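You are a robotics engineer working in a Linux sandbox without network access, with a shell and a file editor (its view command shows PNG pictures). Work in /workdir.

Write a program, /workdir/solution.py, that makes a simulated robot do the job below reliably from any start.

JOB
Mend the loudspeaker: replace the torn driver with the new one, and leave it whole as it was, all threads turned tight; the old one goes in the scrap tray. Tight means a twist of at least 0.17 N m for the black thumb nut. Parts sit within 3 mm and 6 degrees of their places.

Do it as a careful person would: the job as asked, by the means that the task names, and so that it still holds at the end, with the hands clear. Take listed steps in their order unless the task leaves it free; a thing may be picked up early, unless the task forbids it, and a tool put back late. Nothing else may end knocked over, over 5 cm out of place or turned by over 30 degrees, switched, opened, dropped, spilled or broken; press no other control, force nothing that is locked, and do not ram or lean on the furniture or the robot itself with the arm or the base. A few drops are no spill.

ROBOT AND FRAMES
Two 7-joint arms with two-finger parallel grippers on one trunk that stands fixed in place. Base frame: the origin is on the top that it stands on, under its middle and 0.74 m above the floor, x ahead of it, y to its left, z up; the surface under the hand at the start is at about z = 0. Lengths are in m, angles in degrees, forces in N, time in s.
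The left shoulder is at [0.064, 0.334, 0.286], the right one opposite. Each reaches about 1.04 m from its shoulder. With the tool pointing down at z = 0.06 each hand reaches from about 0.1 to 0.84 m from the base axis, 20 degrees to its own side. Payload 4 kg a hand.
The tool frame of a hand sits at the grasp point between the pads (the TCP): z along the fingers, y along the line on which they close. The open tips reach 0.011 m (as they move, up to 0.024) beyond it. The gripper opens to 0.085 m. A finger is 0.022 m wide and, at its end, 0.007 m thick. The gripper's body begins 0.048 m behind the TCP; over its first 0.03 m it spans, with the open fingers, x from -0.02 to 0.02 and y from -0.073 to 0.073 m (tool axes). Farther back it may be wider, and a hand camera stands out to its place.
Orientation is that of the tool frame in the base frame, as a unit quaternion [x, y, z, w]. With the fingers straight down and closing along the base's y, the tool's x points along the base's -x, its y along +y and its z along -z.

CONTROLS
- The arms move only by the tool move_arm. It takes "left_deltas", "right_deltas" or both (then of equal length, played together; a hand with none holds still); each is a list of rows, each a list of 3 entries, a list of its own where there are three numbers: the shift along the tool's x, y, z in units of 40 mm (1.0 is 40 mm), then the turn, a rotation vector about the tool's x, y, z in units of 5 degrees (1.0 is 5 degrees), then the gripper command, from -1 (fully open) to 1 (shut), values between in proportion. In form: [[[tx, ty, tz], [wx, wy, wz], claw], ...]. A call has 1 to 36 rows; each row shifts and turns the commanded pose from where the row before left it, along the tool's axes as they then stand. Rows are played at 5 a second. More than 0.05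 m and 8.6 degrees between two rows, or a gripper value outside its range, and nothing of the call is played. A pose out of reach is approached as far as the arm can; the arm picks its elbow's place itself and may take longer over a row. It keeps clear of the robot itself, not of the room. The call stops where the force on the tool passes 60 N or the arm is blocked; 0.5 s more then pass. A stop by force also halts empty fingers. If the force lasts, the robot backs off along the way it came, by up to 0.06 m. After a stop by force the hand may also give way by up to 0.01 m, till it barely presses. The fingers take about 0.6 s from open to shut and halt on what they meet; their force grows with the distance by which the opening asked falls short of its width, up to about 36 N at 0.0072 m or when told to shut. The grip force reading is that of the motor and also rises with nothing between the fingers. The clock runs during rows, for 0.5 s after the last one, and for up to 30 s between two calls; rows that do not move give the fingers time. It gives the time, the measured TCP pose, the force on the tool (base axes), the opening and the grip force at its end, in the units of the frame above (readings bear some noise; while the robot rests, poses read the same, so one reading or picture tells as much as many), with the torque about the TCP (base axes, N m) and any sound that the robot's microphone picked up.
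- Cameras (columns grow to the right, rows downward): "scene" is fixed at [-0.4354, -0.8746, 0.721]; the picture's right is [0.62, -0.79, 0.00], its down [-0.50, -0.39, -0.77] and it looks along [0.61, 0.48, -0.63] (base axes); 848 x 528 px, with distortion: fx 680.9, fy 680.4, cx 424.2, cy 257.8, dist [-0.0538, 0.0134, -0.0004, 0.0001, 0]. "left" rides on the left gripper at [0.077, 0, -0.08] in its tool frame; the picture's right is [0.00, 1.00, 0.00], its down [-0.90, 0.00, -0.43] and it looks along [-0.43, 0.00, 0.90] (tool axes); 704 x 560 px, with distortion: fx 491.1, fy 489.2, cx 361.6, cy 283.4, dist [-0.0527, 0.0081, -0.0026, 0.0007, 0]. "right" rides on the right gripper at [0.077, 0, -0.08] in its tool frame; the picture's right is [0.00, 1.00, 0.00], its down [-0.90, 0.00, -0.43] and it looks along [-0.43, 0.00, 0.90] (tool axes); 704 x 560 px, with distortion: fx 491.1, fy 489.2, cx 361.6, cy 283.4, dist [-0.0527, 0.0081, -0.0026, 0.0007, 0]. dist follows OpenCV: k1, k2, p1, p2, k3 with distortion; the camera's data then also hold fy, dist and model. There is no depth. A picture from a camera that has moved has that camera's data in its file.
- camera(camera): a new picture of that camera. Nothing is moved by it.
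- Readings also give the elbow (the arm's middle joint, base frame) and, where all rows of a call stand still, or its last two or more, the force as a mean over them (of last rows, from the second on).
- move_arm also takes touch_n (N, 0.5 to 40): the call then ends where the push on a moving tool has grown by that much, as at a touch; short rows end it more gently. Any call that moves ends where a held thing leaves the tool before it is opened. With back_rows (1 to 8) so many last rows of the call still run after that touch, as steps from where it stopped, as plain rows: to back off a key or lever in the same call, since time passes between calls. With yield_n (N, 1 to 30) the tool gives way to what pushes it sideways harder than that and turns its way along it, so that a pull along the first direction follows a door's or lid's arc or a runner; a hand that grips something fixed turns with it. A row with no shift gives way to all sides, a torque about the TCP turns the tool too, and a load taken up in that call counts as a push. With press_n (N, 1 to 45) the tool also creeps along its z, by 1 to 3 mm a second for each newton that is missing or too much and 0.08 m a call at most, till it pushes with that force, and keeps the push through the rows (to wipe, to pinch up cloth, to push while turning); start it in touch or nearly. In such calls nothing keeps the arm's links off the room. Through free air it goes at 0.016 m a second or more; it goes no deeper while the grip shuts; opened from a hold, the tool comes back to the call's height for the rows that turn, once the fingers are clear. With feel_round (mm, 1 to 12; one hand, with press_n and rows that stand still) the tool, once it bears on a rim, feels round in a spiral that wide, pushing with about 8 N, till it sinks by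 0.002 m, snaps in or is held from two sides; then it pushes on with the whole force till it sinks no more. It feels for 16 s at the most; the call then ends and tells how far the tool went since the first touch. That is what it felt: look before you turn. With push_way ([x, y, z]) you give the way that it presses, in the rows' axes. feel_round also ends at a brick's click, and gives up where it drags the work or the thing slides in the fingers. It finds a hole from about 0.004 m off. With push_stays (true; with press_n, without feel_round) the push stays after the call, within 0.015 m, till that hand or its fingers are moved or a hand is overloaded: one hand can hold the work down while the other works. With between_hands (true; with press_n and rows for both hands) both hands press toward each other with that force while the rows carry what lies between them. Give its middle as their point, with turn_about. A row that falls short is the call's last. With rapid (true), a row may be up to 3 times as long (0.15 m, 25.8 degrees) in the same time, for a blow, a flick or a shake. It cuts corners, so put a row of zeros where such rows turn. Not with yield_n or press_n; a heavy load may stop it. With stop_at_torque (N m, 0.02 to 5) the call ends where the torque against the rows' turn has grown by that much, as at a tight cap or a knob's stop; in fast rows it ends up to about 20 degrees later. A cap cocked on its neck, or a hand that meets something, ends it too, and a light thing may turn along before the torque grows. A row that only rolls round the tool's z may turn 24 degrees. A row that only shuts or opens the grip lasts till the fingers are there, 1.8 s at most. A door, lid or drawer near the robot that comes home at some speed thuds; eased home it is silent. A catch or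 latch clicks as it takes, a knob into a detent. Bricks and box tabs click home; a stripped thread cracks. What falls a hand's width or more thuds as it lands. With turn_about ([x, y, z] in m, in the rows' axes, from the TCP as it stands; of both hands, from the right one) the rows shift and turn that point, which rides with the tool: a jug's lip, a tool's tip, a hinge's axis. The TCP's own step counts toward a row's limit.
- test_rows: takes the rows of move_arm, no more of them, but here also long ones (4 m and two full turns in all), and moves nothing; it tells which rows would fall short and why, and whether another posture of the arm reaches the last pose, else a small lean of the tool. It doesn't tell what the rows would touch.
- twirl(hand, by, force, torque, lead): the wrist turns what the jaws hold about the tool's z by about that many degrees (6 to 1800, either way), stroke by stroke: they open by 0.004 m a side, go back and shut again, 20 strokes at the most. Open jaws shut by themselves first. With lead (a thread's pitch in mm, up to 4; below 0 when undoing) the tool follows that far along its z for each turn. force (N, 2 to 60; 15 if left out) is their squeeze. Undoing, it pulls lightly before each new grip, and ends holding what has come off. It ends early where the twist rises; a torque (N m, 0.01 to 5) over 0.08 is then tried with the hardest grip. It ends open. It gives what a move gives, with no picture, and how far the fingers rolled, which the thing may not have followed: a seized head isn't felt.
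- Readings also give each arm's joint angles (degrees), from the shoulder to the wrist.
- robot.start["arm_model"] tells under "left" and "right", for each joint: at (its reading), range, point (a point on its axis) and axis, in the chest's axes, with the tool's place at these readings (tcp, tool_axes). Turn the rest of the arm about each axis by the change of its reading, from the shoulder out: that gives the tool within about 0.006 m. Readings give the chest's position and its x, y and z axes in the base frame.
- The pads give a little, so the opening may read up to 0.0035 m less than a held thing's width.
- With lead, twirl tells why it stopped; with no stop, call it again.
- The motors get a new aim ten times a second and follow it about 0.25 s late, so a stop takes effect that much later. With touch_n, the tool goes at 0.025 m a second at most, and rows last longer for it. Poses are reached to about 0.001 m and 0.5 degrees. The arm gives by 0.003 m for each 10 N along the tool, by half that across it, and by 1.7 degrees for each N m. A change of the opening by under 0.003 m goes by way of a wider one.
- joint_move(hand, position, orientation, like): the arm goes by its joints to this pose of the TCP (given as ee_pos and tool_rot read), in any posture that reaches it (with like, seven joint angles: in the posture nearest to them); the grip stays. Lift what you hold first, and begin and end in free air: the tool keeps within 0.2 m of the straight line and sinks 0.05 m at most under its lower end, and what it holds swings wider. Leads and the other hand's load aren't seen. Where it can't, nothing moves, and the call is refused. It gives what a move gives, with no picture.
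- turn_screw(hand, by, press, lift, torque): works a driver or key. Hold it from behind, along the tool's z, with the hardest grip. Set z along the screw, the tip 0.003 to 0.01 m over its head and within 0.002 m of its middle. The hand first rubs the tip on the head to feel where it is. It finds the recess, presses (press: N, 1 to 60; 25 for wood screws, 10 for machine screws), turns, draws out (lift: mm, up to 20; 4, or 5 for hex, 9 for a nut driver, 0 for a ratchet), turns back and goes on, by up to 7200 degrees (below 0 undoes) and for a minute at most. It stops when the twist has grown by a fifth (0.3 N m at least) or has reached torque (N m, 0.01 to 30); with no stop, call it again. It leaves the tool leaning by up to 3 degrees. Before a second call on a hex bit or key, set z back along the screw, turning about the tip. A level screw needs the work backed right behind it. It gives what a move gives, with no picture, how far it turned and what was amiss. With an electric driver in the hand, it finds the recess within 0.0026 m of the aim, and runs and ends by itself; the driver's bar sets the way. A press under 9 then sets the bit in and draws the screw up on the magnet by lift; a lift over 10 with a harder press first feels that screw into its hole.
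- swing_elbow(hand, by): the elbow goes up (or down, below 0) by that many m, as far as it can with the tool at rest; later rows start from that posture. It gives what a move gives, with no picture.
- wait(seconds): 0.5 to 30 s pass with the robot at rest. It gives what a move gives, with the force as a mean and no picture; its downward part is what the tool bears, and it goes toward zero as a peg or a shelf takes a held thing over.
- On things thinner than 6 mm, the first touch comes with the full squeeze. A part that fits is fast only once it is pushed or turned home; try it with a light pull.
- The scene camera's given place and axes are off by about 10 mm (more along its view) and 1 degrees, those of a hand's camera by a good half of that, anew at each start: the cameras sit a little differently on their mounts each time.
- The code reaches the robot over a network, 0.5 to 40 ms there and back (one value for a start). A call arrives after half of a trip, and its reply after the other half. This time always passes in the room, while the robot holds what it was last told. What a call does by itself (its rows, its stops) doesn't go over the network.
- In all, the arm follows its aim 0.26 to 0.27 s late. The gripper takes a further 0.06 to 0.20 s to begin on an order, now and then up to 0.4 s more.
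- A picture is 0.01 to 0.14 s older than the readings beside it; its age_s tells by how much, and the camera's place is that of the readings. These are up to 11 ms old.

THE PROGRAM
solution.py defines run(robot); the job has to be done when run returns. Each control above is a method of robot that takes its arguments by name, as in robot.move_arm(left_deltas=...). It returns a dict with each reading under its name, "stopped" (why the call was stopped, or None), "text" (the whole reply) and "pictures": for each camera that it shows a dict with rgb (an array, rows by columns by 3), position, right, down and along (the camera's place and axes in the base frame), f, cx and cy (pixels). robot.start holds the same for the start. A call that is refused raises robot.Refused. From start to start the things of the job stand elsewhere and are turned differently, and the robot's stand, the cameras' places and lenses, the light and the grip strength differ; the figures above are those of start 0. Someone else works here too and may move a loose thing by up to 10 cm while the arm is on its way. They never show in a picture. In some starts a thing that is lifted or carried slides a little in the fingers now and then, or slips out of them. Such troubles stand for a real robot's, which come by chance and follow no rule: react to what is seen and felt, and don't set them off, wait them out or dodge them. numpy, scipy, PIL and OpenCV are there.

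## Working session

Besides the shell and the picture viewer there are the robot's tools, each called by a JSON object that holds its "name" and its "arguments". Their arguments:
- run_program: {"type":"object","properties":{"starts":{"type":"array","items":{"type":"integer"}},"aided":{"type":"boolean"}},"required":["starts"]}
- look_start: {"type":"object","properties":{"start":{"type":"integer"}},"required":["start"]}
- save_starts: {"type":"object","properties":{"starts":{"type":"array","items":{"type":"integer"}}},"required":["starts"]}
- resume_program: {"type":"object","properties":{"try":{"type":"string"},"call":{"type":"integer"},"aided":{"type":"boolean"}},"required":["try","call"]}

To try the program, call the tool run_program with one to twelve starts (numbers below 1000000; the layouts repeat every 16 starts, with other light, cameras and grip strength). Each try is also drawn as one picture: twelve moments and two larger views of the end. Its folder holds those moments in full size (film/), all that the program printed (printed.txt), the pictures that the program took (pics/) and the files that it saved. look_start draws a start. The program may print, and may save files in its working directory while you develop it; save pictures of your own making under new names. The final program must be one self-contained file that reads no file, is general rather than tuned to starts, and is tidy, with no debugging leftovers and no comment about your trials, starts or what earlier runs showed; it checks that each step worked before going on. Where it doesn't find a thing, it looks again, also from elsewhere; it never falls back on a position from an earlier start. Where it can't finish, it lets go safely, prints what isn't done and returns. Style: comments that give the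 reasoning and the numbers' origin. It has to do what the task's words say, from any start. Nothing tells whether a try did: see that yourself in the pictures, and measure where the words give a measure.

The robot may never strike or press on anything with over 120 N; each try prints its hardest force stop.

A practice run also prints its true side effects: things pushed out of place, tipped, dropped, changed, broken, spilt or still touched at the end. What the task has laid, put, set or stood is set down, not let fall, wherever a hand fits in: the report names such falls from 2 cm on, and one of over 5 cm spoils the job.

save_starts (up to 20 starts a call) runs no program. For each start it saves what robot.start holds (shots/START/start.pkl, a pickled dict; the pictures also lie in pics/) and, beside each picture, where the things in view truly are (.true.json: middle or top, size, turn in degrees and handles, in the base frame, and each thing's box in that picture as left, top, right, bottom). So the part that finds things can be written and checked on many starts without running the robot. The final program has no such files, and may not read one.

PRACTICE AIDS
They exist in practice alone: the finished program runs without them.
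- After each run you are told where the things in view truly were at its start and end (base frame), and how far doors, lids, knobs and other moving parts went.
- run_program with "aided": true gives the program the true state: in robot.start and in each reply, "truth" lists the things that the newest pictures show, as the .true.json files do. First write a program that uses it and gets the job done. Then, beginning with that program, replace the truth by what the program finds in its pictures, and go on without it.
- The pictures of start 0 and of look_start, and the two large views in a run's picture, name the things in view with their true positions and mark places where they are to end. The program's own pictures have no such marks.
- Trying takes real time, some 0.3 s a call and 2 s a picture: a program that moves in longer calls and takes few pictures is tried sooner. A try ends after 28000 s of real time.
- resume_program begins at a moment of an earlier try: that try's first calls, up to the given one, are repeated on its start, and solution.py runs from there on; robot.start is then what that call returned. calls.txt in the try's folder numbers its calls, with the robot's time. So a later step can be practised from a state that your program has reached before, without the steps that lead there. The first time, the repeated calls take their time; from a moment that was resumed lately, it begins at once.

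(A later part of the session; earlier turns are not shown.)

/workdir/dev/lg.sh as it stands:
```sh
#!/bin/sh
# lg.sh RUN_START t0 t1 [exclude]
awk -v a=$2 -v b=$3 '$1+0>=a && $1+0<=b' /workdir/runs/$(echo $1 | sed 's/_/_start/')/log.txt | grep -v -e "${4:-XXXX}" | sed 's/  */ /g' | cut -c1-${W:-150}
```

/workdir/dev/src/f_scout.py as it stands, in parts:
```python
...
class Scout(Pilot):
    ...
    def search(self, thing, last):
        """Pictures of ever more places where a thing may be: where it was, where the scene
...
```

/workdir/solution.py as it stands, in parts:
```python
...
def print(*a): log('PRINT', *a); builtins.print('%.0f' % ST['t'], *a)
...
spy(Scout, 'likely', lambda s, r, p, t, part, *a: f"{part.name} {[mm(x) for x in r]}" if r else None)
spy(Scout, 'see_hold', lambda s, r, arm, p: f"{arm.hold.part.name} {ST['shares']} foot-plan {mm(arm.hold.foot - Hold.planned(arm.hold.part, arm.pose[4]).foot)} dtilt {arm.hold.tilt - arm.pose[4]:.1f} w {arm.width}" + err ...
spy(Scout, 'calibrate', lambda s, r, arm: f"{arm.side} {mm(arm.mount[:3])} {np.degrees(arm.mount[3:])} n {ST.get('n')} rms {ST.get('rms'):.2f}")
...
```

View /tmp/m.png

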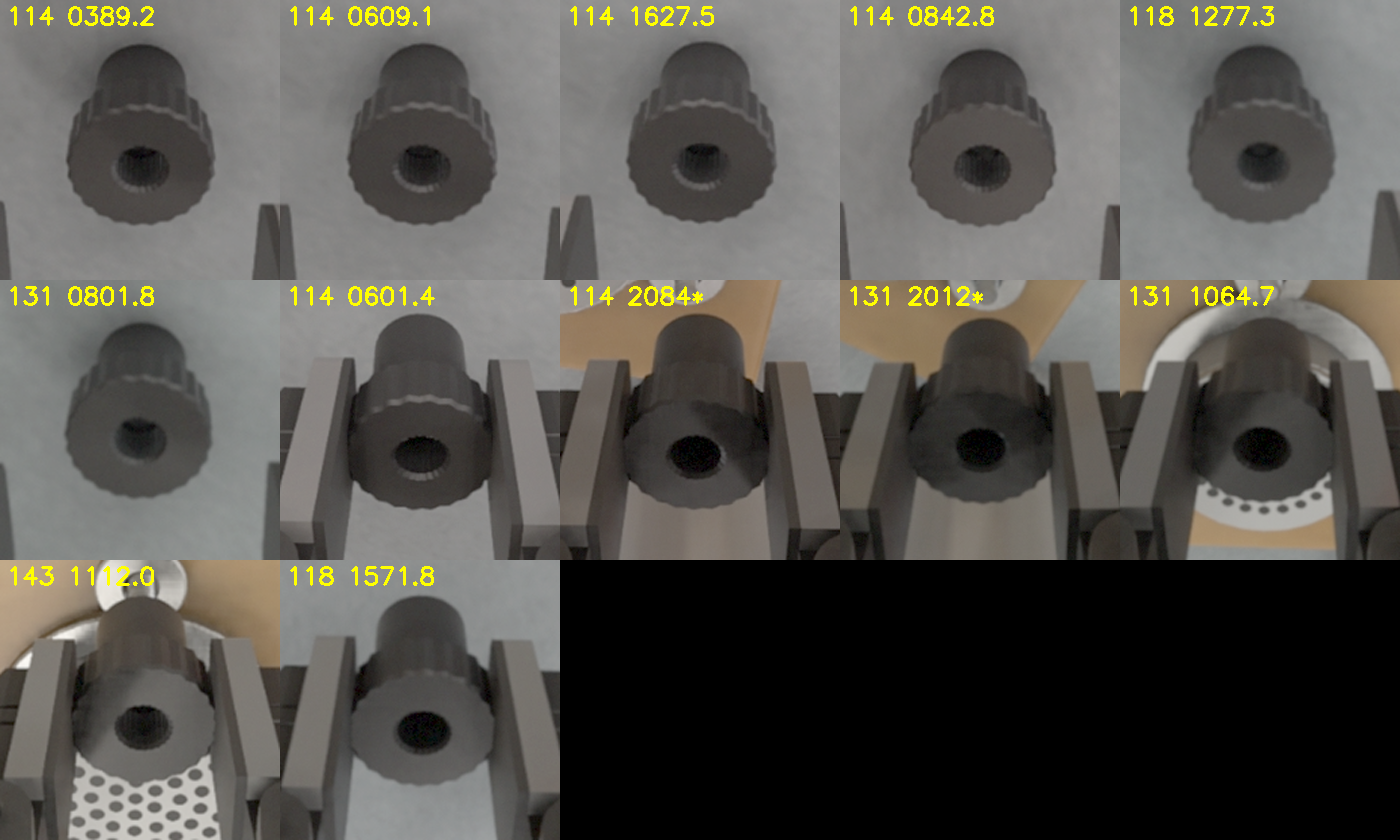

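```bash
cd /workdir; grep -h 'see_hold the' runs/017_start*/log.txt | sed 's/  */ /g;s/see_hold the //;s/foot-plan//' | awk '{print}' | python3 -c "
import sys,re
for l in sys.stdin:
    m=re.search(r'\] \[(.*?)\] dtilt (\S+) .* err \[(.*?)\] yaw \S+ tilt (\d+)',l)
    if not m: print('??',l[:130]); continue
    f=[float(x) for x in m[1].split()]; e=[float(x) for x in m[3].split()]
    if max(map(abs,f))>2.2 or abs(float(m[2]))>2.5 or max(map(abs,e))>1.8 or int(m[4])>2: print(l[:140].strip())
"; echo; dev/lg.sh 017_121 640 700 'likely'; echo; dev/lg.sh 017_138 1635 1700 likely; echo;  dev/lg.sh 017_143 1850 1900 likely
```

```text
??  762.8 grille [0.24]  [-0.1 0. 1.1] dtilt 0.0 w 0.0581 | err [-0.5 -0.4 0.4] yaw -90.0 tilt 0

??  768.2 grille [0.24]  [-0.1 0. 1.1] dtilt -0.0 w 0.0581 | err [-0.3 0.1 0.4] yaw -30.0 tilt 0

??  796.4 spacer ring [1. 0.83]  [ 0.1 -0. 0.7] dtilt -0.0 w 0.0501 | err [-0.4 -0.2 0. ] yaw -90.0 tilt 0

??  803.9 spacer ring [0.88 0.95]  [-1.4 0. 2.5] dtilt 2.1 w 0.0501 | err [-2.7 0.9 -1.7] yaw -10.0 tilt 0

??  835.9 torn driver [0.96 0.98]  [ 1.1 -0. 0.9] dtilt 0.0 w 0.05 | err [-1.3 -0.2 0.1] yaw -90.0 tilt 0

??  840.3 torn driver [0.99 0.99]  [1.1 0. 0.8] dtilt 0.0 w 0.05 | err [-0.2 -0.3 0.8] yaw -105.0 tilt 0

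??  862.6 new driver [0.63 0.99]  [-0.1 0. 0.4] dtilt 0.0 w 0.0492 | err [-0.9 -0.4 0.7] yaw -55.0 tilt 0

??  867.1 new driver [0.61 1. ]  [-0.1 0.1 0.4] dtilt 0.0 w 0.0492 | err [-0.8 -0.6 -0.2] yaw -105.0 tilt 0

??  869.0 new driver [0.66 0.99]  [-0.2 -0. 0.4] dtilt 0.0 w 0.0492 | err [-1.1 -0.9 0.8] yaw -105.0 tilt 1

??  883.4 new driver [0.66 1. ]  [-0.2 -0. 0.4] dtilt 0.0 w 0.0492 | err [-0.3 -0.9 0.5] yaw -105.0 tilt 1

??  912.2 spacer ring [0.85 0.95]  [-2. -0.1 1.7] dtilt 2.5 w 0.0501 | err [-2.1 0.4 -1.5] yaw -10.0 tilt 0

??  919.6 spacer ring [0.84 0.86]  [-1.6 -0.1 1.7] dtilt -0.0 w 0.0501 | err [ 0.1 1. -0.9] yaw -90.0 tilt 2

??  921.2 spacer ring [1. 0.87]  [ 0.2 0.1 -0.4] dtilt -2.7 w 0.0501 | err [-0.9 -0.3 0.9] yaw -90.0 tilt 2

??  945.8 grille [0.27]  [-0.3 0. -0.1] dtilt 0.0 w 0.0583 | err [-0.8 -0.6 -0.2] yaw -30.0 tilt 0

??  951.2 grille [0.27]  [-0.3 0. -0.1] dtilt 0.0 w 0.0583 | err [-0.7 -0.6 0.1] yaw -90.0 tilt 0

??  952.9 grille [0.97]  [-0.3 0. -0.1] dtilt 0.0 w 0.0583 | err [-0.6 -0.7 0.4] yaw -90.0 tilt 0

??  869.2 grille [0.21]  [-0.3 -0.1 2.3] dtilt -0.0 w 0.0581 | err [0.5 0.3 0.1] yaw -73.0 tilt 0

??  876.0 grille [0.21]  [ 0.2 -0.1 2.3] dtilt 0.3 w 0.0574 | err [-0.1 -0.2 1.2] yaw -140.0 tilt 1

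??  908.1 spacer ring [0.83 0.99]  [-0.3 -0.2 -1.2] dtilt 0.0 w 0.0501 | err [-0.2 -0.2 0.4] yaw -73.0 tilt 0

??  915.1 spacer ring [1. 1.]  [-0.3 -0.1 -1.2] dtilt 0.0 w 0.0501 | err [-0.2 0.9 0.5] yaw -8.0 tilt 0

??  948.1 torn driver [0.93 1. ]  [-0.3 -0.1 -0.3] dtilt 0.0 w 0.05 | err [0.4 0.3 0. ] yaw -73.0 tilt 0

??  957.0 torn driver [0.99 1. ]  [-0.3 -0.1 -0.3] dtilt 0.0 w 0.05 | err [-0.5 1.2 -0.6] yaw 27.0 tilt 0

??  985.5 new driver [1. 1.]  [ 2. -0.1 2.2] dtilt 0.0 w 0.0501 | err [-0.2 0.7 -0.7] yaw -130.0 tilt 0

??  990.4 new driver [1. 1.]  [ 2. -0.2 2.2] dtilt 0.0 w 0.0501 | err [ 0.8 0.2 -0.3] yaw -164.0 tilt 0

??  992.3 new driver [1. 1.]  [ 2. -0.2 2.2] dtilt 0.0 w 0.0501 | err [ 0.7 -0.3 0.1] yaw -164.0 tilt 0

?? 1007.2 new driver [1. 1.]  [ 2. -0.2 2.2] dtilt 0.0 w 0.0501 | err [0.5 1. 0.3] yaw -165.0 tilt 0

?? 1035.6 spacer ring [1. 1.]  [-0.6 -0.1 0.1] dtilt 0.0 w 0.0489 | err [ 0.2 0.5 -0.2] yaw -2.0 tilt 0

?? 1040.5 spacer ring [0.94 0.78]  [-2. -0.1 -1.8] dtilt 1.1 w 0.0485 | err [-0.3 0.9 -1.6] yaw -1.0 tilt 1

?? 1042.5 spacer ring [0.98 0.96]  [-0.4 -0.2 -3. ] dtilt -2.2 w 0.0485 | err [ 0.1 -0.4 1.2] yaw 0.0 tilt 2

?? 1050.0 spacer ring [0.98 0.92]  [-0.6 -0.1 -3.1] dtilt 0.0 w 0.0485 | err [-0.3 0. 0.9] yaw 0.0 tilt 1

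?? 1058.4 spacer ring [0.99 0.92]  [-0.6 -0.1 -3.1] dtilt -0.0 w 0.0485 | err [-0.4 0.1 0.3] yaw -1.0 tilt 1

?? 1073.2 spacer ring [0.99 0.86]  [-0.6 -0.2 -3.1] dtilt 0.0 w 0.0485 | err [-0.1 0.4 0.1] yaw 0.0 tilt 1

?? 1087.4 spacer ring [0.98 0.91]  [-0.6 -0.1 -3.1] dtilt 0.0 w 0.0485 | err [-0.6 0.6 0.2] yaw -1.0 tilt 1

?? 1104.5 spacer ring [1. 0.93]  [-0.5 -0.1 -3.1] dtilt -0.0 w 0.0485 | err [-0.4 0.3 -0.1] yaw 0.0 tilt 0

?? 1129.5 spacer ring [1. 0.91]  [-0.6 -0.1 -3.1] dtilt 0.0 w 0.0485 | err [-0.6 0.1 0.6] yaw 0.0 tilt 1

?? 1131.3 spacer ring [1. 0.97]  [-0.7 -0.2 -3.1] dtilt 0.0 w 0.0485 | err [-0.2 0.7 0.6] yaw 0.0 tilt 1

?? 1137.9 spacer ring [1. 0.97]  [-0.7 -0.2 -3.2] dtilt 0.0 w 0.0485 | err [-0.3 0.5 0. ] yaw 0.0 tilt 1

?? 1163.9 grille [0.16]  [ 0.5 -0.2 1.1] dtilt -0.2 w 0.0578 | err [ 0.4 -0.3 -0.5] yaw -140.0 tilt 0

?? 1170.2 grille [0.16]  [ 0.4 -0.2 1. ] dtilt 0.0 w 0.0578 | err [-0.2 0.5 0.6] yaw -73.0 tilt 0

?? 1171.9 grille [0.93]  [ 0.5 -0.2 1. ] dtilt -0.0 w 0.0578 | err [0.6 0.2 0.1] yaw -73.0 tilt 0

??  804.0 grille [0.14]  [-1.5 -0.2 -0. ] dtilt 0.1 w 0.0579 | err [-0.9 -1.1 -0.1] yaw 77.0 tilt 0

??  809.9 grille [0.14]  [-1.5 -0.2 -0. ] dtilt 0.0 w 0.0579 | err [-0.5 -1. -0.5] yaw 92.0 tilt 0

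??  838.0 spacer ring [0.82 0.93]  [-0.5 -0. 0.1] dtilt 0.0 w 0.0501 | err [-0.5 -1.4 0.1] yaw 77.0 tilt 0

??  851.6 spacer ring [0.96 1. ]  [-0.6 -0.3 0.1] dtilt 0.0 w 0.0501 | err [-0.2 -0.9 0.5] yaw -109.0 tilt 0

??  892.7 torn driver [0.94 1. ]  [-0.6 -0.2 0.4] dtilt 0.0 w 0.05 | err [ 0.1 -1.7 -0.3] yaw 77.0 tilt 0

??  898.4 torn driver [0.98 1. ]  [-0.5 -0.2 0.4] dtilt 0.0 w 0.05 | err [-0.1 -1.5 0.3] yaw 82.0 tilt 0

??  853.9 grille [0.28]  [-0.5 -0.1 -0.1] dtilt -0.3 w 0.058 | err [0.8 0.6 0.4] yaw -52.0 tilt 0

??  859.8 grille [0.28]  [-0.6 -0.1 0. ] dtilt 0.0 w 0.058 | err [-0. 0.7 -0. ] yaw 28.0 tilt 0

??  889.1 spacer ring [0.92 0.86]  [-1.3 -0.1 0.2] dtilt 0.2 w 0.0501 | err [ 0.4 -0.1 -1.1] yaw -52.0 tilt 0

??  896.0 spacer ring [0.97 0.7 ]  [-2. -0.1 0.2] dtilt 0.0 w 0.0489 | err [-0.8 0.4 -0.8] yaw 38.0 tilt 1

??  928.6 torn driver [0.86 1. ]  [-0.9 -0.1 -0.6] dtilt 0.0 w 0.0499 | err [-0.1 0.3 0.3] yaw -52.0 tilt 0

??  933.1 torn driver [1. 1.]  [-0.9 -0.1 -0.6] dtilt 0.0 w 0.0499 | err [ 0.5 0.1 -0.2] yaw -12.0 tilt 0

??  957.2 new driver [1. 1.]  [-1.6 -0.1 0.4] dtilt 0.0 w 0.0499 | err [0.4 0. 0.1] yaw -68.0 tilt 0

??  963.9 new driver [1. 1.]  [-1.5 -0.1 0.4] dtilt -0.1 w 0.0499 | err [ 1. -0.2 0.2] yaw -107.0 tilt 0

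??  965.9 new driver [0.98 1. ]  [-1.6 -0.1 0.3] dtilt 0.0 w 0.0499 | err [ 0.2 0.2 -0.1] yaw -107.0 tilt 0

??  994.2 spacer ring [0.76 1. ]  [-0.6 0.1 -0.7] dtilt 0.0 w 0.0497 | err [-0.3 0.6 0.1] yaw 38.0 tilt 0

?? 1000.9 spacer ring [0.75 0.97]  [-0.5 -0.3 -0.7] dtilt 0.0 w 0.0497 | err [ 0.9 -0.1 0.4] yaw -52.0 tilt 0

?? 1002.6 spacer ring [0.99 0.76]  [-0.1 -0.1 -0.6] dtilt -0.0 w 0.0497 | err [ 0.7 -0.4 -0.2] yaw -53.0 tilt 0

?? 1028.3 grille [0.3]  [ 1.7 -0.1 0.8] dtilt -0.4 w 0.0582 | err [-0.1 0.3 0.1] yaw 29.0 tilt 0

?? 1034.2 grille [0.3]  [ 1.2 -0.1 0.7] dtilt -0.2 w 0.0577 | err [0.6 0.2 0.7] yaw -54.0 tilt 0

?? 1035.9 grille [0.98]  [ 1.2 -0.1 0.8] dtilt 0.0 w 0.0577 | err [0.8 0.7 0.4] yaw -52.0 tilt 0

?? 1045.8 grille [0.99]  [ 1. -0.1 0.7] dtilt 0.6 w 0.0577 | err [ 1.2 -0. 0.6] yaw -52.0 tilt 1

??  948.7 grille [0.18]  [-1.9 -0.1 1.6] dtilt -0.3 w 0.0583 | err [0.5 0.2 0.5] yaw -52.0 tilt 0

??  954.4 grille [0.18]  [-2. -0.1 1.7] dtilt 0.0 w 0.0583 | err [ 1.3 -0.2 0.4] yaw -72.0 tilt 0

??  995.6 spacer ring [0.8 0.94]  [-1.6 -0.1 -0.5] dtilt 1.9 w 0.0501 | err [-1. -0.9 -0.2] yaw -53.0 tilt 1

?? 1008.2 spacer ring [0.89 0.94]  [-1.3 -0. -0.5] dtilt -0.0 w 0.0486 | err [ 0.6 0.4 -0.2] yaw 161.0 tilt 1

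?? 1044.1 torn driver [0.99 1. ]  [-1.7 -0.1 -0.5] dtilt 0.0 w 0.0505 | err [ 0.8 0.6 -0.5] yaw -52.0 tilt 0

?? 1048.6 torn driver [0.95 1. ]  [-1.7 -0.1 -0.5] dtilt 0.0 w 0.0505 | err [ 0.2 0. -0.1] yaw 3.0 tilt 0

?? 1080.1 new driver [1. 0.78]  [ 1.2 -0.1 1.7] dtilt 0.0 w 0.0488 | err [ 1. 0.1 -0.4] yaw -12.0 tilt 0

?? 1084.8 new driver [1. 0.82]  [ 1.2 -0. 1.7] dtilt 0.0 w 0.0488 | err [ 0.9 -0.6 -0.1] yaw 23.0 tilt 0

?? 1086.6 new driver [1. 0.85]  [ 1.2 -0. 1.7] dtilt 0.0 w 0.0488 | err [ 0.4 -0.1 0.5] yaw 23.0 tilt 0

?? 1124.0 spacer ring [0.75 0.96]  [-1.4 0. 3. ] dtilt 1.6 w 0.05 | err [ 3.2 -0.5 -1.6] yaw 162.0 tilt 0

?? 1132.9 spacer ring [0.76 0.94]  [-1.5 0. 3.2] dtilt 0.7 w 0.0489 | err [-1.2 -1.2 -1.6] yaw 45.0 tilt 1

?? 1134.7 spacer ring [0.96 0.34]  [-1.3 0.1 3.2] dtilt -0.0 w 0.0489 | err [-1.4 -1.7 -1.4] yaw 45.0 tilt 2

?? 1143.2 spacer ring [0.98 0.14]  [-0.3 0. 1.9] dtilt -3.0 w 0.0489 | err [ 0.2 -0.6 0.5] yaw 45.0 tilt 3

?? 1151.1 spacer ring [0.98 0.36]  [-0.2 -0. 1.9] dtilt -0.0 w 0.0489 | err [-0.1 -0.7 -0.8] yaw 46.0 tilt 1

?? 1191.9 grille [0.1]  [-0.2 -0.1 -0.9] dtilt -0.4 w 0.0582 | err [ 1.2 0.4 -0.3] yaw -72.0 tilt 0

?? 1197.5 grille [0.1]  [-0.2 -0.1 -0.9] dtilt 0.0 w 0.0582 | err [0.8 0.4 0.5] yaw -52.0 tilt 0

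?? 1199.2 grille [0.95]  [-0.2 -0.1 -0.9] dtilt 0.0 w 0.0582 | err [0.6 0.1 0.3] yaw -52.0 tilt 1

?? 1205.6 grille [0.96]  [-0.4 -0.1 -0.9] dtilt 1.2 w 0.0582 | err [1.4 0.3 0.5] yaw -52.0 tilt 1

??  856.1 grille [0.2]  [-0.6 -0.3 0.6] dtilt -0.1 w 0.0579 | err [ 1.1 0.3 -0.6] yaw -41.0 tilt 0

??  861.4 grille [0.2]  [-0.6 -0.3 0.6] dtilt 0.0 w 0.0579 | err [1.3 1. 0.3] yaw -51.0 tilt 0

??  892.4 spacer ring [0.73 1. ]  [-0.6 -0.3 0.6] dtilt -0.0 w 0.0499 | err [0.6 0.8 0.3] yaw -41.0 tilt 0

??  897.4 spacer ring [0.99 1. ]  [-0.5 -0.3 0.6] dtilt 0.0 w 0.0499 | err [-0.1 0.9 0.5] yaw -11.0 tilt 0

??  927.0 torn driver [0.93 1. ]  [ 0.3 -0.3 0.1] dtilt 0.0 w 0.0502 | err [ 0.5 0.8 -0.2] yaw -41.0 tilt 0

??  931.4 torn driver [0.97 1. ]  [ 0.3 -0.3 0.1] dtilt 0.0 w 0.0502 | err [-0.2 0.1 -0.5] yaw -11.0 tilt 0

??  959.7 new driver [0.67 0.97]  [-2.3 -0.3 1. ] dtilt 0.7 w 0.0482 | err [-1.3 0.5 0.4] yaw 91.0 tilt 0

??  964.2 new driver [0.67 1. ]  [-1.9 -0.3 1. ] dtilt -0.0 w 0.0482 | err [-0.8 -0.2 -0.2] yaw 126.0 tilt 1

??  966.1 new driver [0.73 1. ]  [-1.9 -0.3 1. ] dtilt -0.0 w 0.0482 | err [-0.5 -0.1 0.2] yaw 126.0 tilt 1

?? 1000.4 spacer ring [0.98 1. ]  [-0.5 -0.3 -0.7] dtilt 0.0 w 0.05 | err [0.5 0. 0.4] yaw -11.0 tilt 0

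?? 1005.2 spacer ring [0.79 0.94]  [-0.6 -0.4 -0.7] dtilt -0.0 w 0.05 | err [0.3 0.6 0.2] yaw -36.0 tilt 0

?? 1006.9 spacer ring [1. 0.79]  [-0.3 -0.3 -0.7] dtilt -0.0 w 0.05 | err [ 0.7 -0.1 0.1] yaw -36.0 tilt 0

?? 1031.7 grille [0.22]  [-1.4 -0.3 1.7] dtilt -0.2 w 0.0581 | err [0.8 0.2 0.2] yaw -51.0 tilt 0

?? 1037.0 grille [0.22]  [-2. -0.3 1.6] dtilt -0.2 w 0.0571 | err [ 0.6 0.5 -0.2] yaw -49.0 tilt 0

?? 1038.7 grille [0.97]  [-2. -0.3 1.6] dtilt -0.0 w 0.0571 | err [ 0.5 0.7 -0.2] yaw -41.0 tilt 0

??  829.8 grille [0.14]  [ 0.6 -0.3 1.6] dtilt -0.4 w 0.0579 | err [ 0.9 0.1 -0.7] yaw -100.0 tilt 0

??  836.3 grille [0.14]  [ 0.6 -0.3 1.5] dtilt 0.0 w 0.0579 | err [ 0.9 -1.1 -0.5] yaw -150.0 tilt 0

??  864.9 spacer ring [0.58 0.22]  [-0.1 -0.2 0.3] dtilt 0.0 w 0.0502 | err [ 0.7 -0.9 0.4] yaw -100.0 tilt 0

??  871.6 spacer ring [0.84 0.8 ]  [-2.1 -0.3 3.1] dtilt 2.2 w 0.0502 | err [-2.3 -1.5 -2.5] yaw -70.0 tilt 0

??  912.1 torn driver [0.99 1. ]  [ 1. -0.3 0.3] dtilt 0.0 w 0.0502 | err [ 0.9 -0.3 0.3] yaw -100.0 tilt 0

??  923.3 torn driver [0.88 1. ]  [ 1. -0.3 0.2] dtilt 0.0 w 0.0502 | err [ 0.6 0.3 -0.1] yaw 45.0 tilt 0

??  945.8 new driver [1. 1.]  [-0.2 -0.2 -0. ] dtilt 0.0 w 0.0491 | err [0.5 0.5 0.3] yaw 166.0 tilt 0

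??  955.2 new driver [1. 1.]  [-0.2 -0.2 -0.1] dtilt 0.0 w 0.0491 | err [ 0.7 -0.7 0.5] yaw 61.0 tilt 1

??  957.0 new driver [0.99 1. ]  [-0.2 -0.2 -0.1] dtilt 0.0 w 0.0491 | err [ 0.5 -1.3 0.1] yaw 61.0 tilt 1

??  993.2 spacer ring [0.6 0.43]  [-3.2 -0.3 1.9] dtilt 2.1 w 0.0491 | err [-2.6 -0.8 -2.1] yaw -69.0 tilt 0

??  998.8 spacer ring [0.64 0.22]  [-2.9 -0.3 1.9] dtilt 0.0 w 0.0491 | err [-1.3 -0.1 -1.8] yaw -90.0 tilt 3

?? 1000.7 spacer ring [0.92 0.71]  [-0.7 -0.3 -0.4] dtilt -3.2 w 0.0491 | err [0.3 0.3 0.7] yaw -89.0 tilt 2

?? 1026.7 grille [0.16]  [ 0.9 -0.3 0.1] dtilt -0.1 w 0.058 | err [ 0.5 -0.6 -0.9] yaw -150.0 tilt 0

?? 1033.2 grille [0.16]  [ 0.8 -0.3 0.1] dtilt 0.0 w 0.058 | err [ 0.9 0.4 -0.5] yaw -100.0 tilt 0

?? 1034.8 grille [0.99]  [ 0.8 -0.3 0.2] dtilt 0.0 w 0.058 | err [ 0.9 -0.1 -0.8] yaw -100.0 tilt 0

??  897.8 grille [0.31]  [ 0.2 -0.3 -0. ] dtilt -0.0 w 0.0581 | err [1.1 0.4 0.2] yaw -103.0 tilt 0

??  904.6 grille [0.31]  [ 0.1 -0.3 -0. ] dtilt 0.0 w 0.0581 | err [ 0.4 -0.5 0.4] yaw -127.0 tilt 0

??  933.5 spacer ring [0.96 0.93]  [-0.3 -0.2 -0.5] dtilt 0.0 w 0.05 | err [-0.1 0.1 -0.1] yaw -103.0 tilt 0

??  938.2 spacer ring [1. 1.]  [-0.4 -0.2 -0.5] dtilt 0.0 w 0.05 | err [0.7 0.3 0.5] yaw -128.0 tilt 0

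??  977.3 torn driver [0.99 0.97]  [-0.5 -0.3 1.2] dtilt 0.0 w 0.05 | err [ 0.7 0.2 -0.5] yaw -103.0 tilt 0

??  984.9 torn driver [0.98 0.97]  [-0.5 -0.3 1.2] dtilt 0.1 w 0.05 | err [ 0.2 0.6 -0.1] yaw -73.0 tilt 0

?? 1006.7 new driver [0.98 0.92]  [-0.1 -0.3 0.3] dtilt 0.0 w 0.0483 | err [ 1.2 0.4 -0.1] yaw 34.0 tilt 0

?? 1011.6 new driver [0.99 0.9 ]  [-0.1 -0.3 0.3] dtilt 0.0 w 0.0483 | err [0.3 0.6 0.4] yaw 4.0 tilt 0

?? 1013.4 new driver [1. 0.92]  [-0.1 -0.3 0.2] dtilt 0.0 w 0.0483 | err [0.9 0.8 0.7] yaw 4.0 tilt 0

?? 1039.4 spacer ring [0.97 0.82]  [-1.2 -0.3 1.6] dtilt 1.0 w 0.0492 | err [-1. 1.2 -1.1] yaw -128.0 tilt 0

?? 1044.1 spacer ring [0.8 0.95]  [-1. -0.3 1.6] dtilt 0.0 w 0.0492 | err [-0.8 1. -0.7] yaw -123.0 tilt 1

?? 1045.7 spacer ring [0.77 1. ]  [-1. -0.3 1.6] dtilt -0.0 w 0.0492 | err [-0.7 1.2 -0.7] yaw -123.0 tilt 1

?? 1053.6 spacer ring [0.81 0.97]  [-0.3 -0.3 0.9] dtilt -1.6 w 0.0492 | err [0.3 0.3 0.5] yaw -123.0 tilt 2

?? 1061.2 spacer ring [0.76 0.99]  [-0.4 -0.3 1. ] dtilt 0.0 w 0.0492 | err [-0.3 0.8 -0.2] yaw -122.0 tilt 1

?? 1098.4 spacer ring [0.98 1. ]  [ 0.5 -0.4 -0.4] dtilt -0.0 w 0.0481 | err [0.2 0.4 0.4] yaw -119.0 tilt 0

?? 1100.7 spacer ring [0.97 1. ]  [ 0.5 -0.4 -0.4] dtilt -0.0 w 0.0481 | err [ 0.3 0.8 -0.5] yaw -114.0 tilt 0

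?? 1102.3 spacer ring [0.97 0.97]  [ 0.5 -0.4 -0.4] dtilt -0.0 w 0.0481 | err [-0.1 0.6 -0.4] yaw -114.0 tilt 0

?? 1109.6 spacer ring [0.99 1. ]  [ 0.6 -0.3 -0.4] dtilt 0.0 w 0.0481 | err [ 0.6 0.7 -0.5] yaw -114.0 tilt 0

?? 1142.7 grille [0.24]  [ 0.5 -0.4 0.2] dtilt -0.3 w 0.0582 | err [1.6 0.4 0. ] yaw -128.0 tilt 0

?? 1149.2 grille [0.24]  [ 0.4 -0.4 0.2] dtilt 0.0 w 0.0582 | err [1.7 0.3 0.4] yaw -102.0 tilt 0

?? 1150.9 grille [1.]  [ 0.4 -0.4 0.2] dtilt -0.0 w 0.0582 | err [1.5 0.6 0.8] yaw -102.0 tilt 0

??  855.0 grille [0.33]  [-0.4 -0.2 -0.1] dtilt -0.0 w 0.058 | err [0.9 0.2 0.3] yaw -98.0 tilt 0

??  861.3 grille [0.33]  [-0.4 -0.2 -0.2] dtilt 0.0 w 0.058 | err [ 0.8 -1.4 0.1] yaw -148.0 tilt 0

??  890.5 spacer ring [0.97 0.69]  [-0.8 -0.1 -0. ] dtilt 0.6 w 0.0499 | err [-0.8 -0.5 -0.8] yaw -97.0 tilt 0

??  896.9 spacer ring [0.92 0.92]  [-1.7 -0.1 1.1] dtilt 1.9 w 0.0499 | err [-2.1 -0.3 -1.1] yaw -87.0 tilt 0

??  927.6 torn driver [0.88 1. ]  [-0.4 -0.1 -0.8] dtilt 0.0 w 0.05 | err [ 0.1 0.2 -0. ] yaw -97.0 tilt 0

??  932.5 torn driver [0.85 1. ]  [-0.4 -0.1 -0.8] dtilt 0.0 w 0.05 | err [-0.4 -0. -0.2] yaw -87.0 tilt 0

??  964.4 new driver [1. 1.]  [0.8 0. 1.4] dtilt -0.0 w 0.0485 | err [-0.2 -0.9 0. ] yaw 60.0 tilt 0

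??  970.6 new driver [1. 1.]  [0.7 0. 1.4] dtilt -0.0 w 0.0485 | err [ 0.2 -0.3 0.1] yaw 40.0 tilt 0

??  972.5 new driver [1. 1.]  [0.7 0. 1.4] dtilt -0.0 w 0.0485 | err [ 0.4 -0.3 0.3] yaw 40.0 tilt 0

?? 1013.9 spacer ring [0.99 0.93]  [-1. 0. 1.7] dtilt 1.2 w 0.0501 | err [ 2. -2.5 -1.7] yaw -87.0 tilt 0

?? 1026.0 spacer ring [0.79 0.88]  [-0.8 -0. 1.7] dtilt 0.0 w 0.0501 | err [-2.6 -0.9 -1. ] yaw 143.0 tilt 1

?? 1027.8 spacer ring [0.77 0.93]  [-0.8 -0.1 1.7] dtilt -0.0 w 0.0501 | err [-1.9 -0.9 -1. ] yaw 143.0 tilt 1

?? 1035.9 spacer ring [0.77 0.93]  [-0.8 -0.1 1.7] dtilt -0.0 w 0.0501 | err [-2.2 -0.5 -1.6] yaw 143.0 tilt 1

?? 1044.3 spacer ring [0.89 0.87]  [-0.2 -0.1 0.9] dtilt -0.9 w 0.0501 | err [-1.9 -0.9 -0.6] yaw 143.0 tilt 1

?? 1070.9 grille [0.24]  [ 0.6 -0. 1. ] dtilt -0.1 w 0.0577 | err [ 0.8 -0.4 -0.1] yaw -148.0 tilt 0

?? 1077.4 grille [0.24]  [0.6 0. 1. ] dtilt 0.0 w 0.0577 | err [-0.2 -1. -0.4] yaw -98.0 tilt 0

?? 1079.1 grille [1.]  [0.6 0. 1. ] dtilt 0.0 w 0.0577 | err [ 0.4 -0.3 0.1] yaw -98.0 tilt 0


 650.3 creep False to 139.7 at (200.8 -259.5 138.1 y75.0 t0.2) f [ 1.6 1.6 -0.6]
 652.3 creep False to 146.7 at (200.1 -259.7 146.1 y75.0 t0.1) f [0.1 0.6 0.1]
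 654.1 see_hold nut 2 [0.97 1. ] foot-plan [-1.4 -0.1 -1.2] dtilt -0.0 w 0.0249 | err [-0.3 -0.4 -0.2] yaw 70.0 tilt 0
 665.1 STOP stopped in row 12 (left hand): the held thing left the tool; the commanded pose is now the measured one [0.2197, -0.0799, 0.071] [-0.6, 0.
 665.1 PRINT Trying to take off nut 2: it left the fingers
 668.7 STEP 2 take off nut 2 calls 268 cpu 13
 668.7 STEP 3 take off nut 3 calls 268 cpu 13
 668.7 plan_turning nut 3 left tilt 0.0 -138..54 at -82
 672.9 drive left (247.9 -321.0 170.2 y-81.9 t0.0) top 0.20 q [76. 59. 10.] elb 0.01
 672.9 stroke_ends [-138. 54.]
 673.9 see_cabinet True [0.98] [ 241.9 -276.8] 307.48 | err [0.7 0.1 0. ] yaw -0.5 tilt 0
 680.6 creep False to 135.2 at (248.5 -320.7 137.0 y-82.0 t0.1) f [ 0.4 -0.3 0.2]

1639.3 drive left (290.9 24.3 340.4 y-120.0 t12.0) top 0.34 q [ 25. 8. -22.] elb 0.03
1642.7 drive left (305.7 49.3 202.5 y-120.0 t12.0) top 0.34 q [ 24. 16. -18.] elb 0.04
1642.7 find_part nut 2 [1. 0.79] [299.9 39.7 0. ] | err [-0.1 -0.3 0. ] yaw 114.0 tilt 0
1642.7 replan: nut 2 was moved
1642.7 plan_pick nut 2 in its place left (299.9 39.7 40.2 y-110.0 t0.0) (213.8 -184.0 135.2 y-75.0 t0.0)
1646.7 drive left (299.9 39.7 75.2 y-110.0 t0.0) top 0.20 q [ 42. 31. -11.] elb 0.04
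1646.7 see_part nut 2 False [1. 0.43] [299.9 39.7 0. ] | err [-0.1 -0.3 0. ] yaw 114.0 tilt 0
1651.7 drive left (295.2 22.4 340.4 y-105.0 t12.0) top 0.34 q [ 28. 7. -18.] elb 0.02
1657.2 FORCE [-11.5, -2.7, 41.2] [0.4891, -0.0021, 0.2308]
1658.5 FORCE [-11.0, -2.3, 41.5] [0.4895, -0.0021, 0.2308]
1660.3 STOP stopped in row 7 (left hand): the held thing left the tool; the commanded pose is now the measured one [0.4342, 0.0116, 0.2108] [0.3, -1.4
1660.3 PRINT Trying to screw on nut 2: it left the fingers
1660.3 STEP 11 screw on nut 2 calls 856 cpu 33
1664.3 drive left (315.5 30.7 340.4 y-30.0 t12.0) top 0.34 q [50. 4. -3.] elb 0.01
1667.7 drive left (292.1 45.5 202.5 y-30.0 t12.0) top 0.34 q [51. 9. -4.] elb 0.01
1667.7 find_part nut 2 [1. 1.] [300. 39.9 0. ] | err [ 0. -0.1 0. ] yaw 114.0 tilt 0
1667.7 plan_turning nut 2 left tilt 0.0 -169..23 at -73
1667.7 plan_pick nut 2 in its place left (300.0 39.9 40.2 y-30.0 t0.0) (213.8 -184.0 135.2 y-75.0 t0.0)
1671.9 drive left (300.0 39.9 75.2 y-30.0 t0.0) top 0.20 q [49. 30. -2.] elb 0.01
1671.9 see_part nut 2 True [1. 0.87] [300.2 39.8 0. ] | err [ 0.2 -0.2 0. ] yaw 114.0 tilt 0
1678.6 creep False to 40.2 at (300.2 40.2 39.0 y-29.9 t0.1) f [ 0.6 -0.1 -0.3]
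1681.7 see_hold nut 2 [0.86 0.93] foot-plan [-0.8 -0.3 -0.7] dtilt 0.0 w 0.0247 | err [-0. 0.1 -0. ] yaw 113.0 tilt 1
1681.7 plan_turning nut 2 left tilt 0.0 -169..23 at -73
1686.8 drive left (213.7 -184.9 169.5 y-73.3 t0.0) top 0.20 q [ 65. 38. -15.] elb 0.04
1686.8 see_hold nut 2 [0.87 0.52] foot-plan [-0.6 -0.5 -0.7] dtilt 0.0 w 0.0247 | err [0.3 0. 0.4] yaw 69.0 tilt 1
1686.8 see_cabinet True [0.94] [ 226.2 -226.1] 256.30 | err [-0.3 0.4 0. ] yaw -0.7 tilt 0
1688.9 see_hold nut 2 [0.87 0.52] foot-plan [-0.6 -0.5 -0.7] dtilt 0.0 w 0.0247 | err [0.6 0.4 0.2] yaw 69.0 tilt 1
1688.9 see_cabinet True [0.92] [ 226.6 -226.3] 256.29 | err [0.1 0.2 0. ] yaw -0.7 tilt 0
1693.4 creep True to 128.5 at (214.2 -184.4 135.0 y-73.4 t-0.3) f [0.4 0. 0.5]
1693.4 stroke_ends [-169. 23.]

1850.2 twist 0.145
1856.5 twist 0.220
1862.7 twist 0.168
1863.8 FORCE [-3.5, 9.1, 2.3] [0.2318, -0.2073, 0.1358]
1869.0 twist 0.105
1871.4 STOP stopped in row 4 (left hand): the held thing left the tool; the commanded pose is now the measured one [0.2312, -0.2074, 0.1368] [-1.4, 1.
1871.4 PRINT Trying to screw on nut 2: it left the fingers
1874.3 STEP 11 screw on nut 2 calls 969 cpu 30
1874.3 plan_turning nut 2 left tilt 0.0 -169..23 at -73
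1877.7 drive left (230.5 -209.0 170.2 y-72.6 t0.0) top 0.20 q [73. 41. 1.] elb 0.01
1877.7 stroke_ends [-169. 23.]
1878.8 see_cabinet True [0.95] [ 256.6 -264.7] 249.01 | err [ 0.3 -0.3 0. ] yaw 0.0 tilt 0
1885.6 creep False to 135.2 at (249.8 -220.4 136.2 y-72.5 t-0.1) f [ 0. -0.7 -0.3]
1899.8 twist 0.140
```

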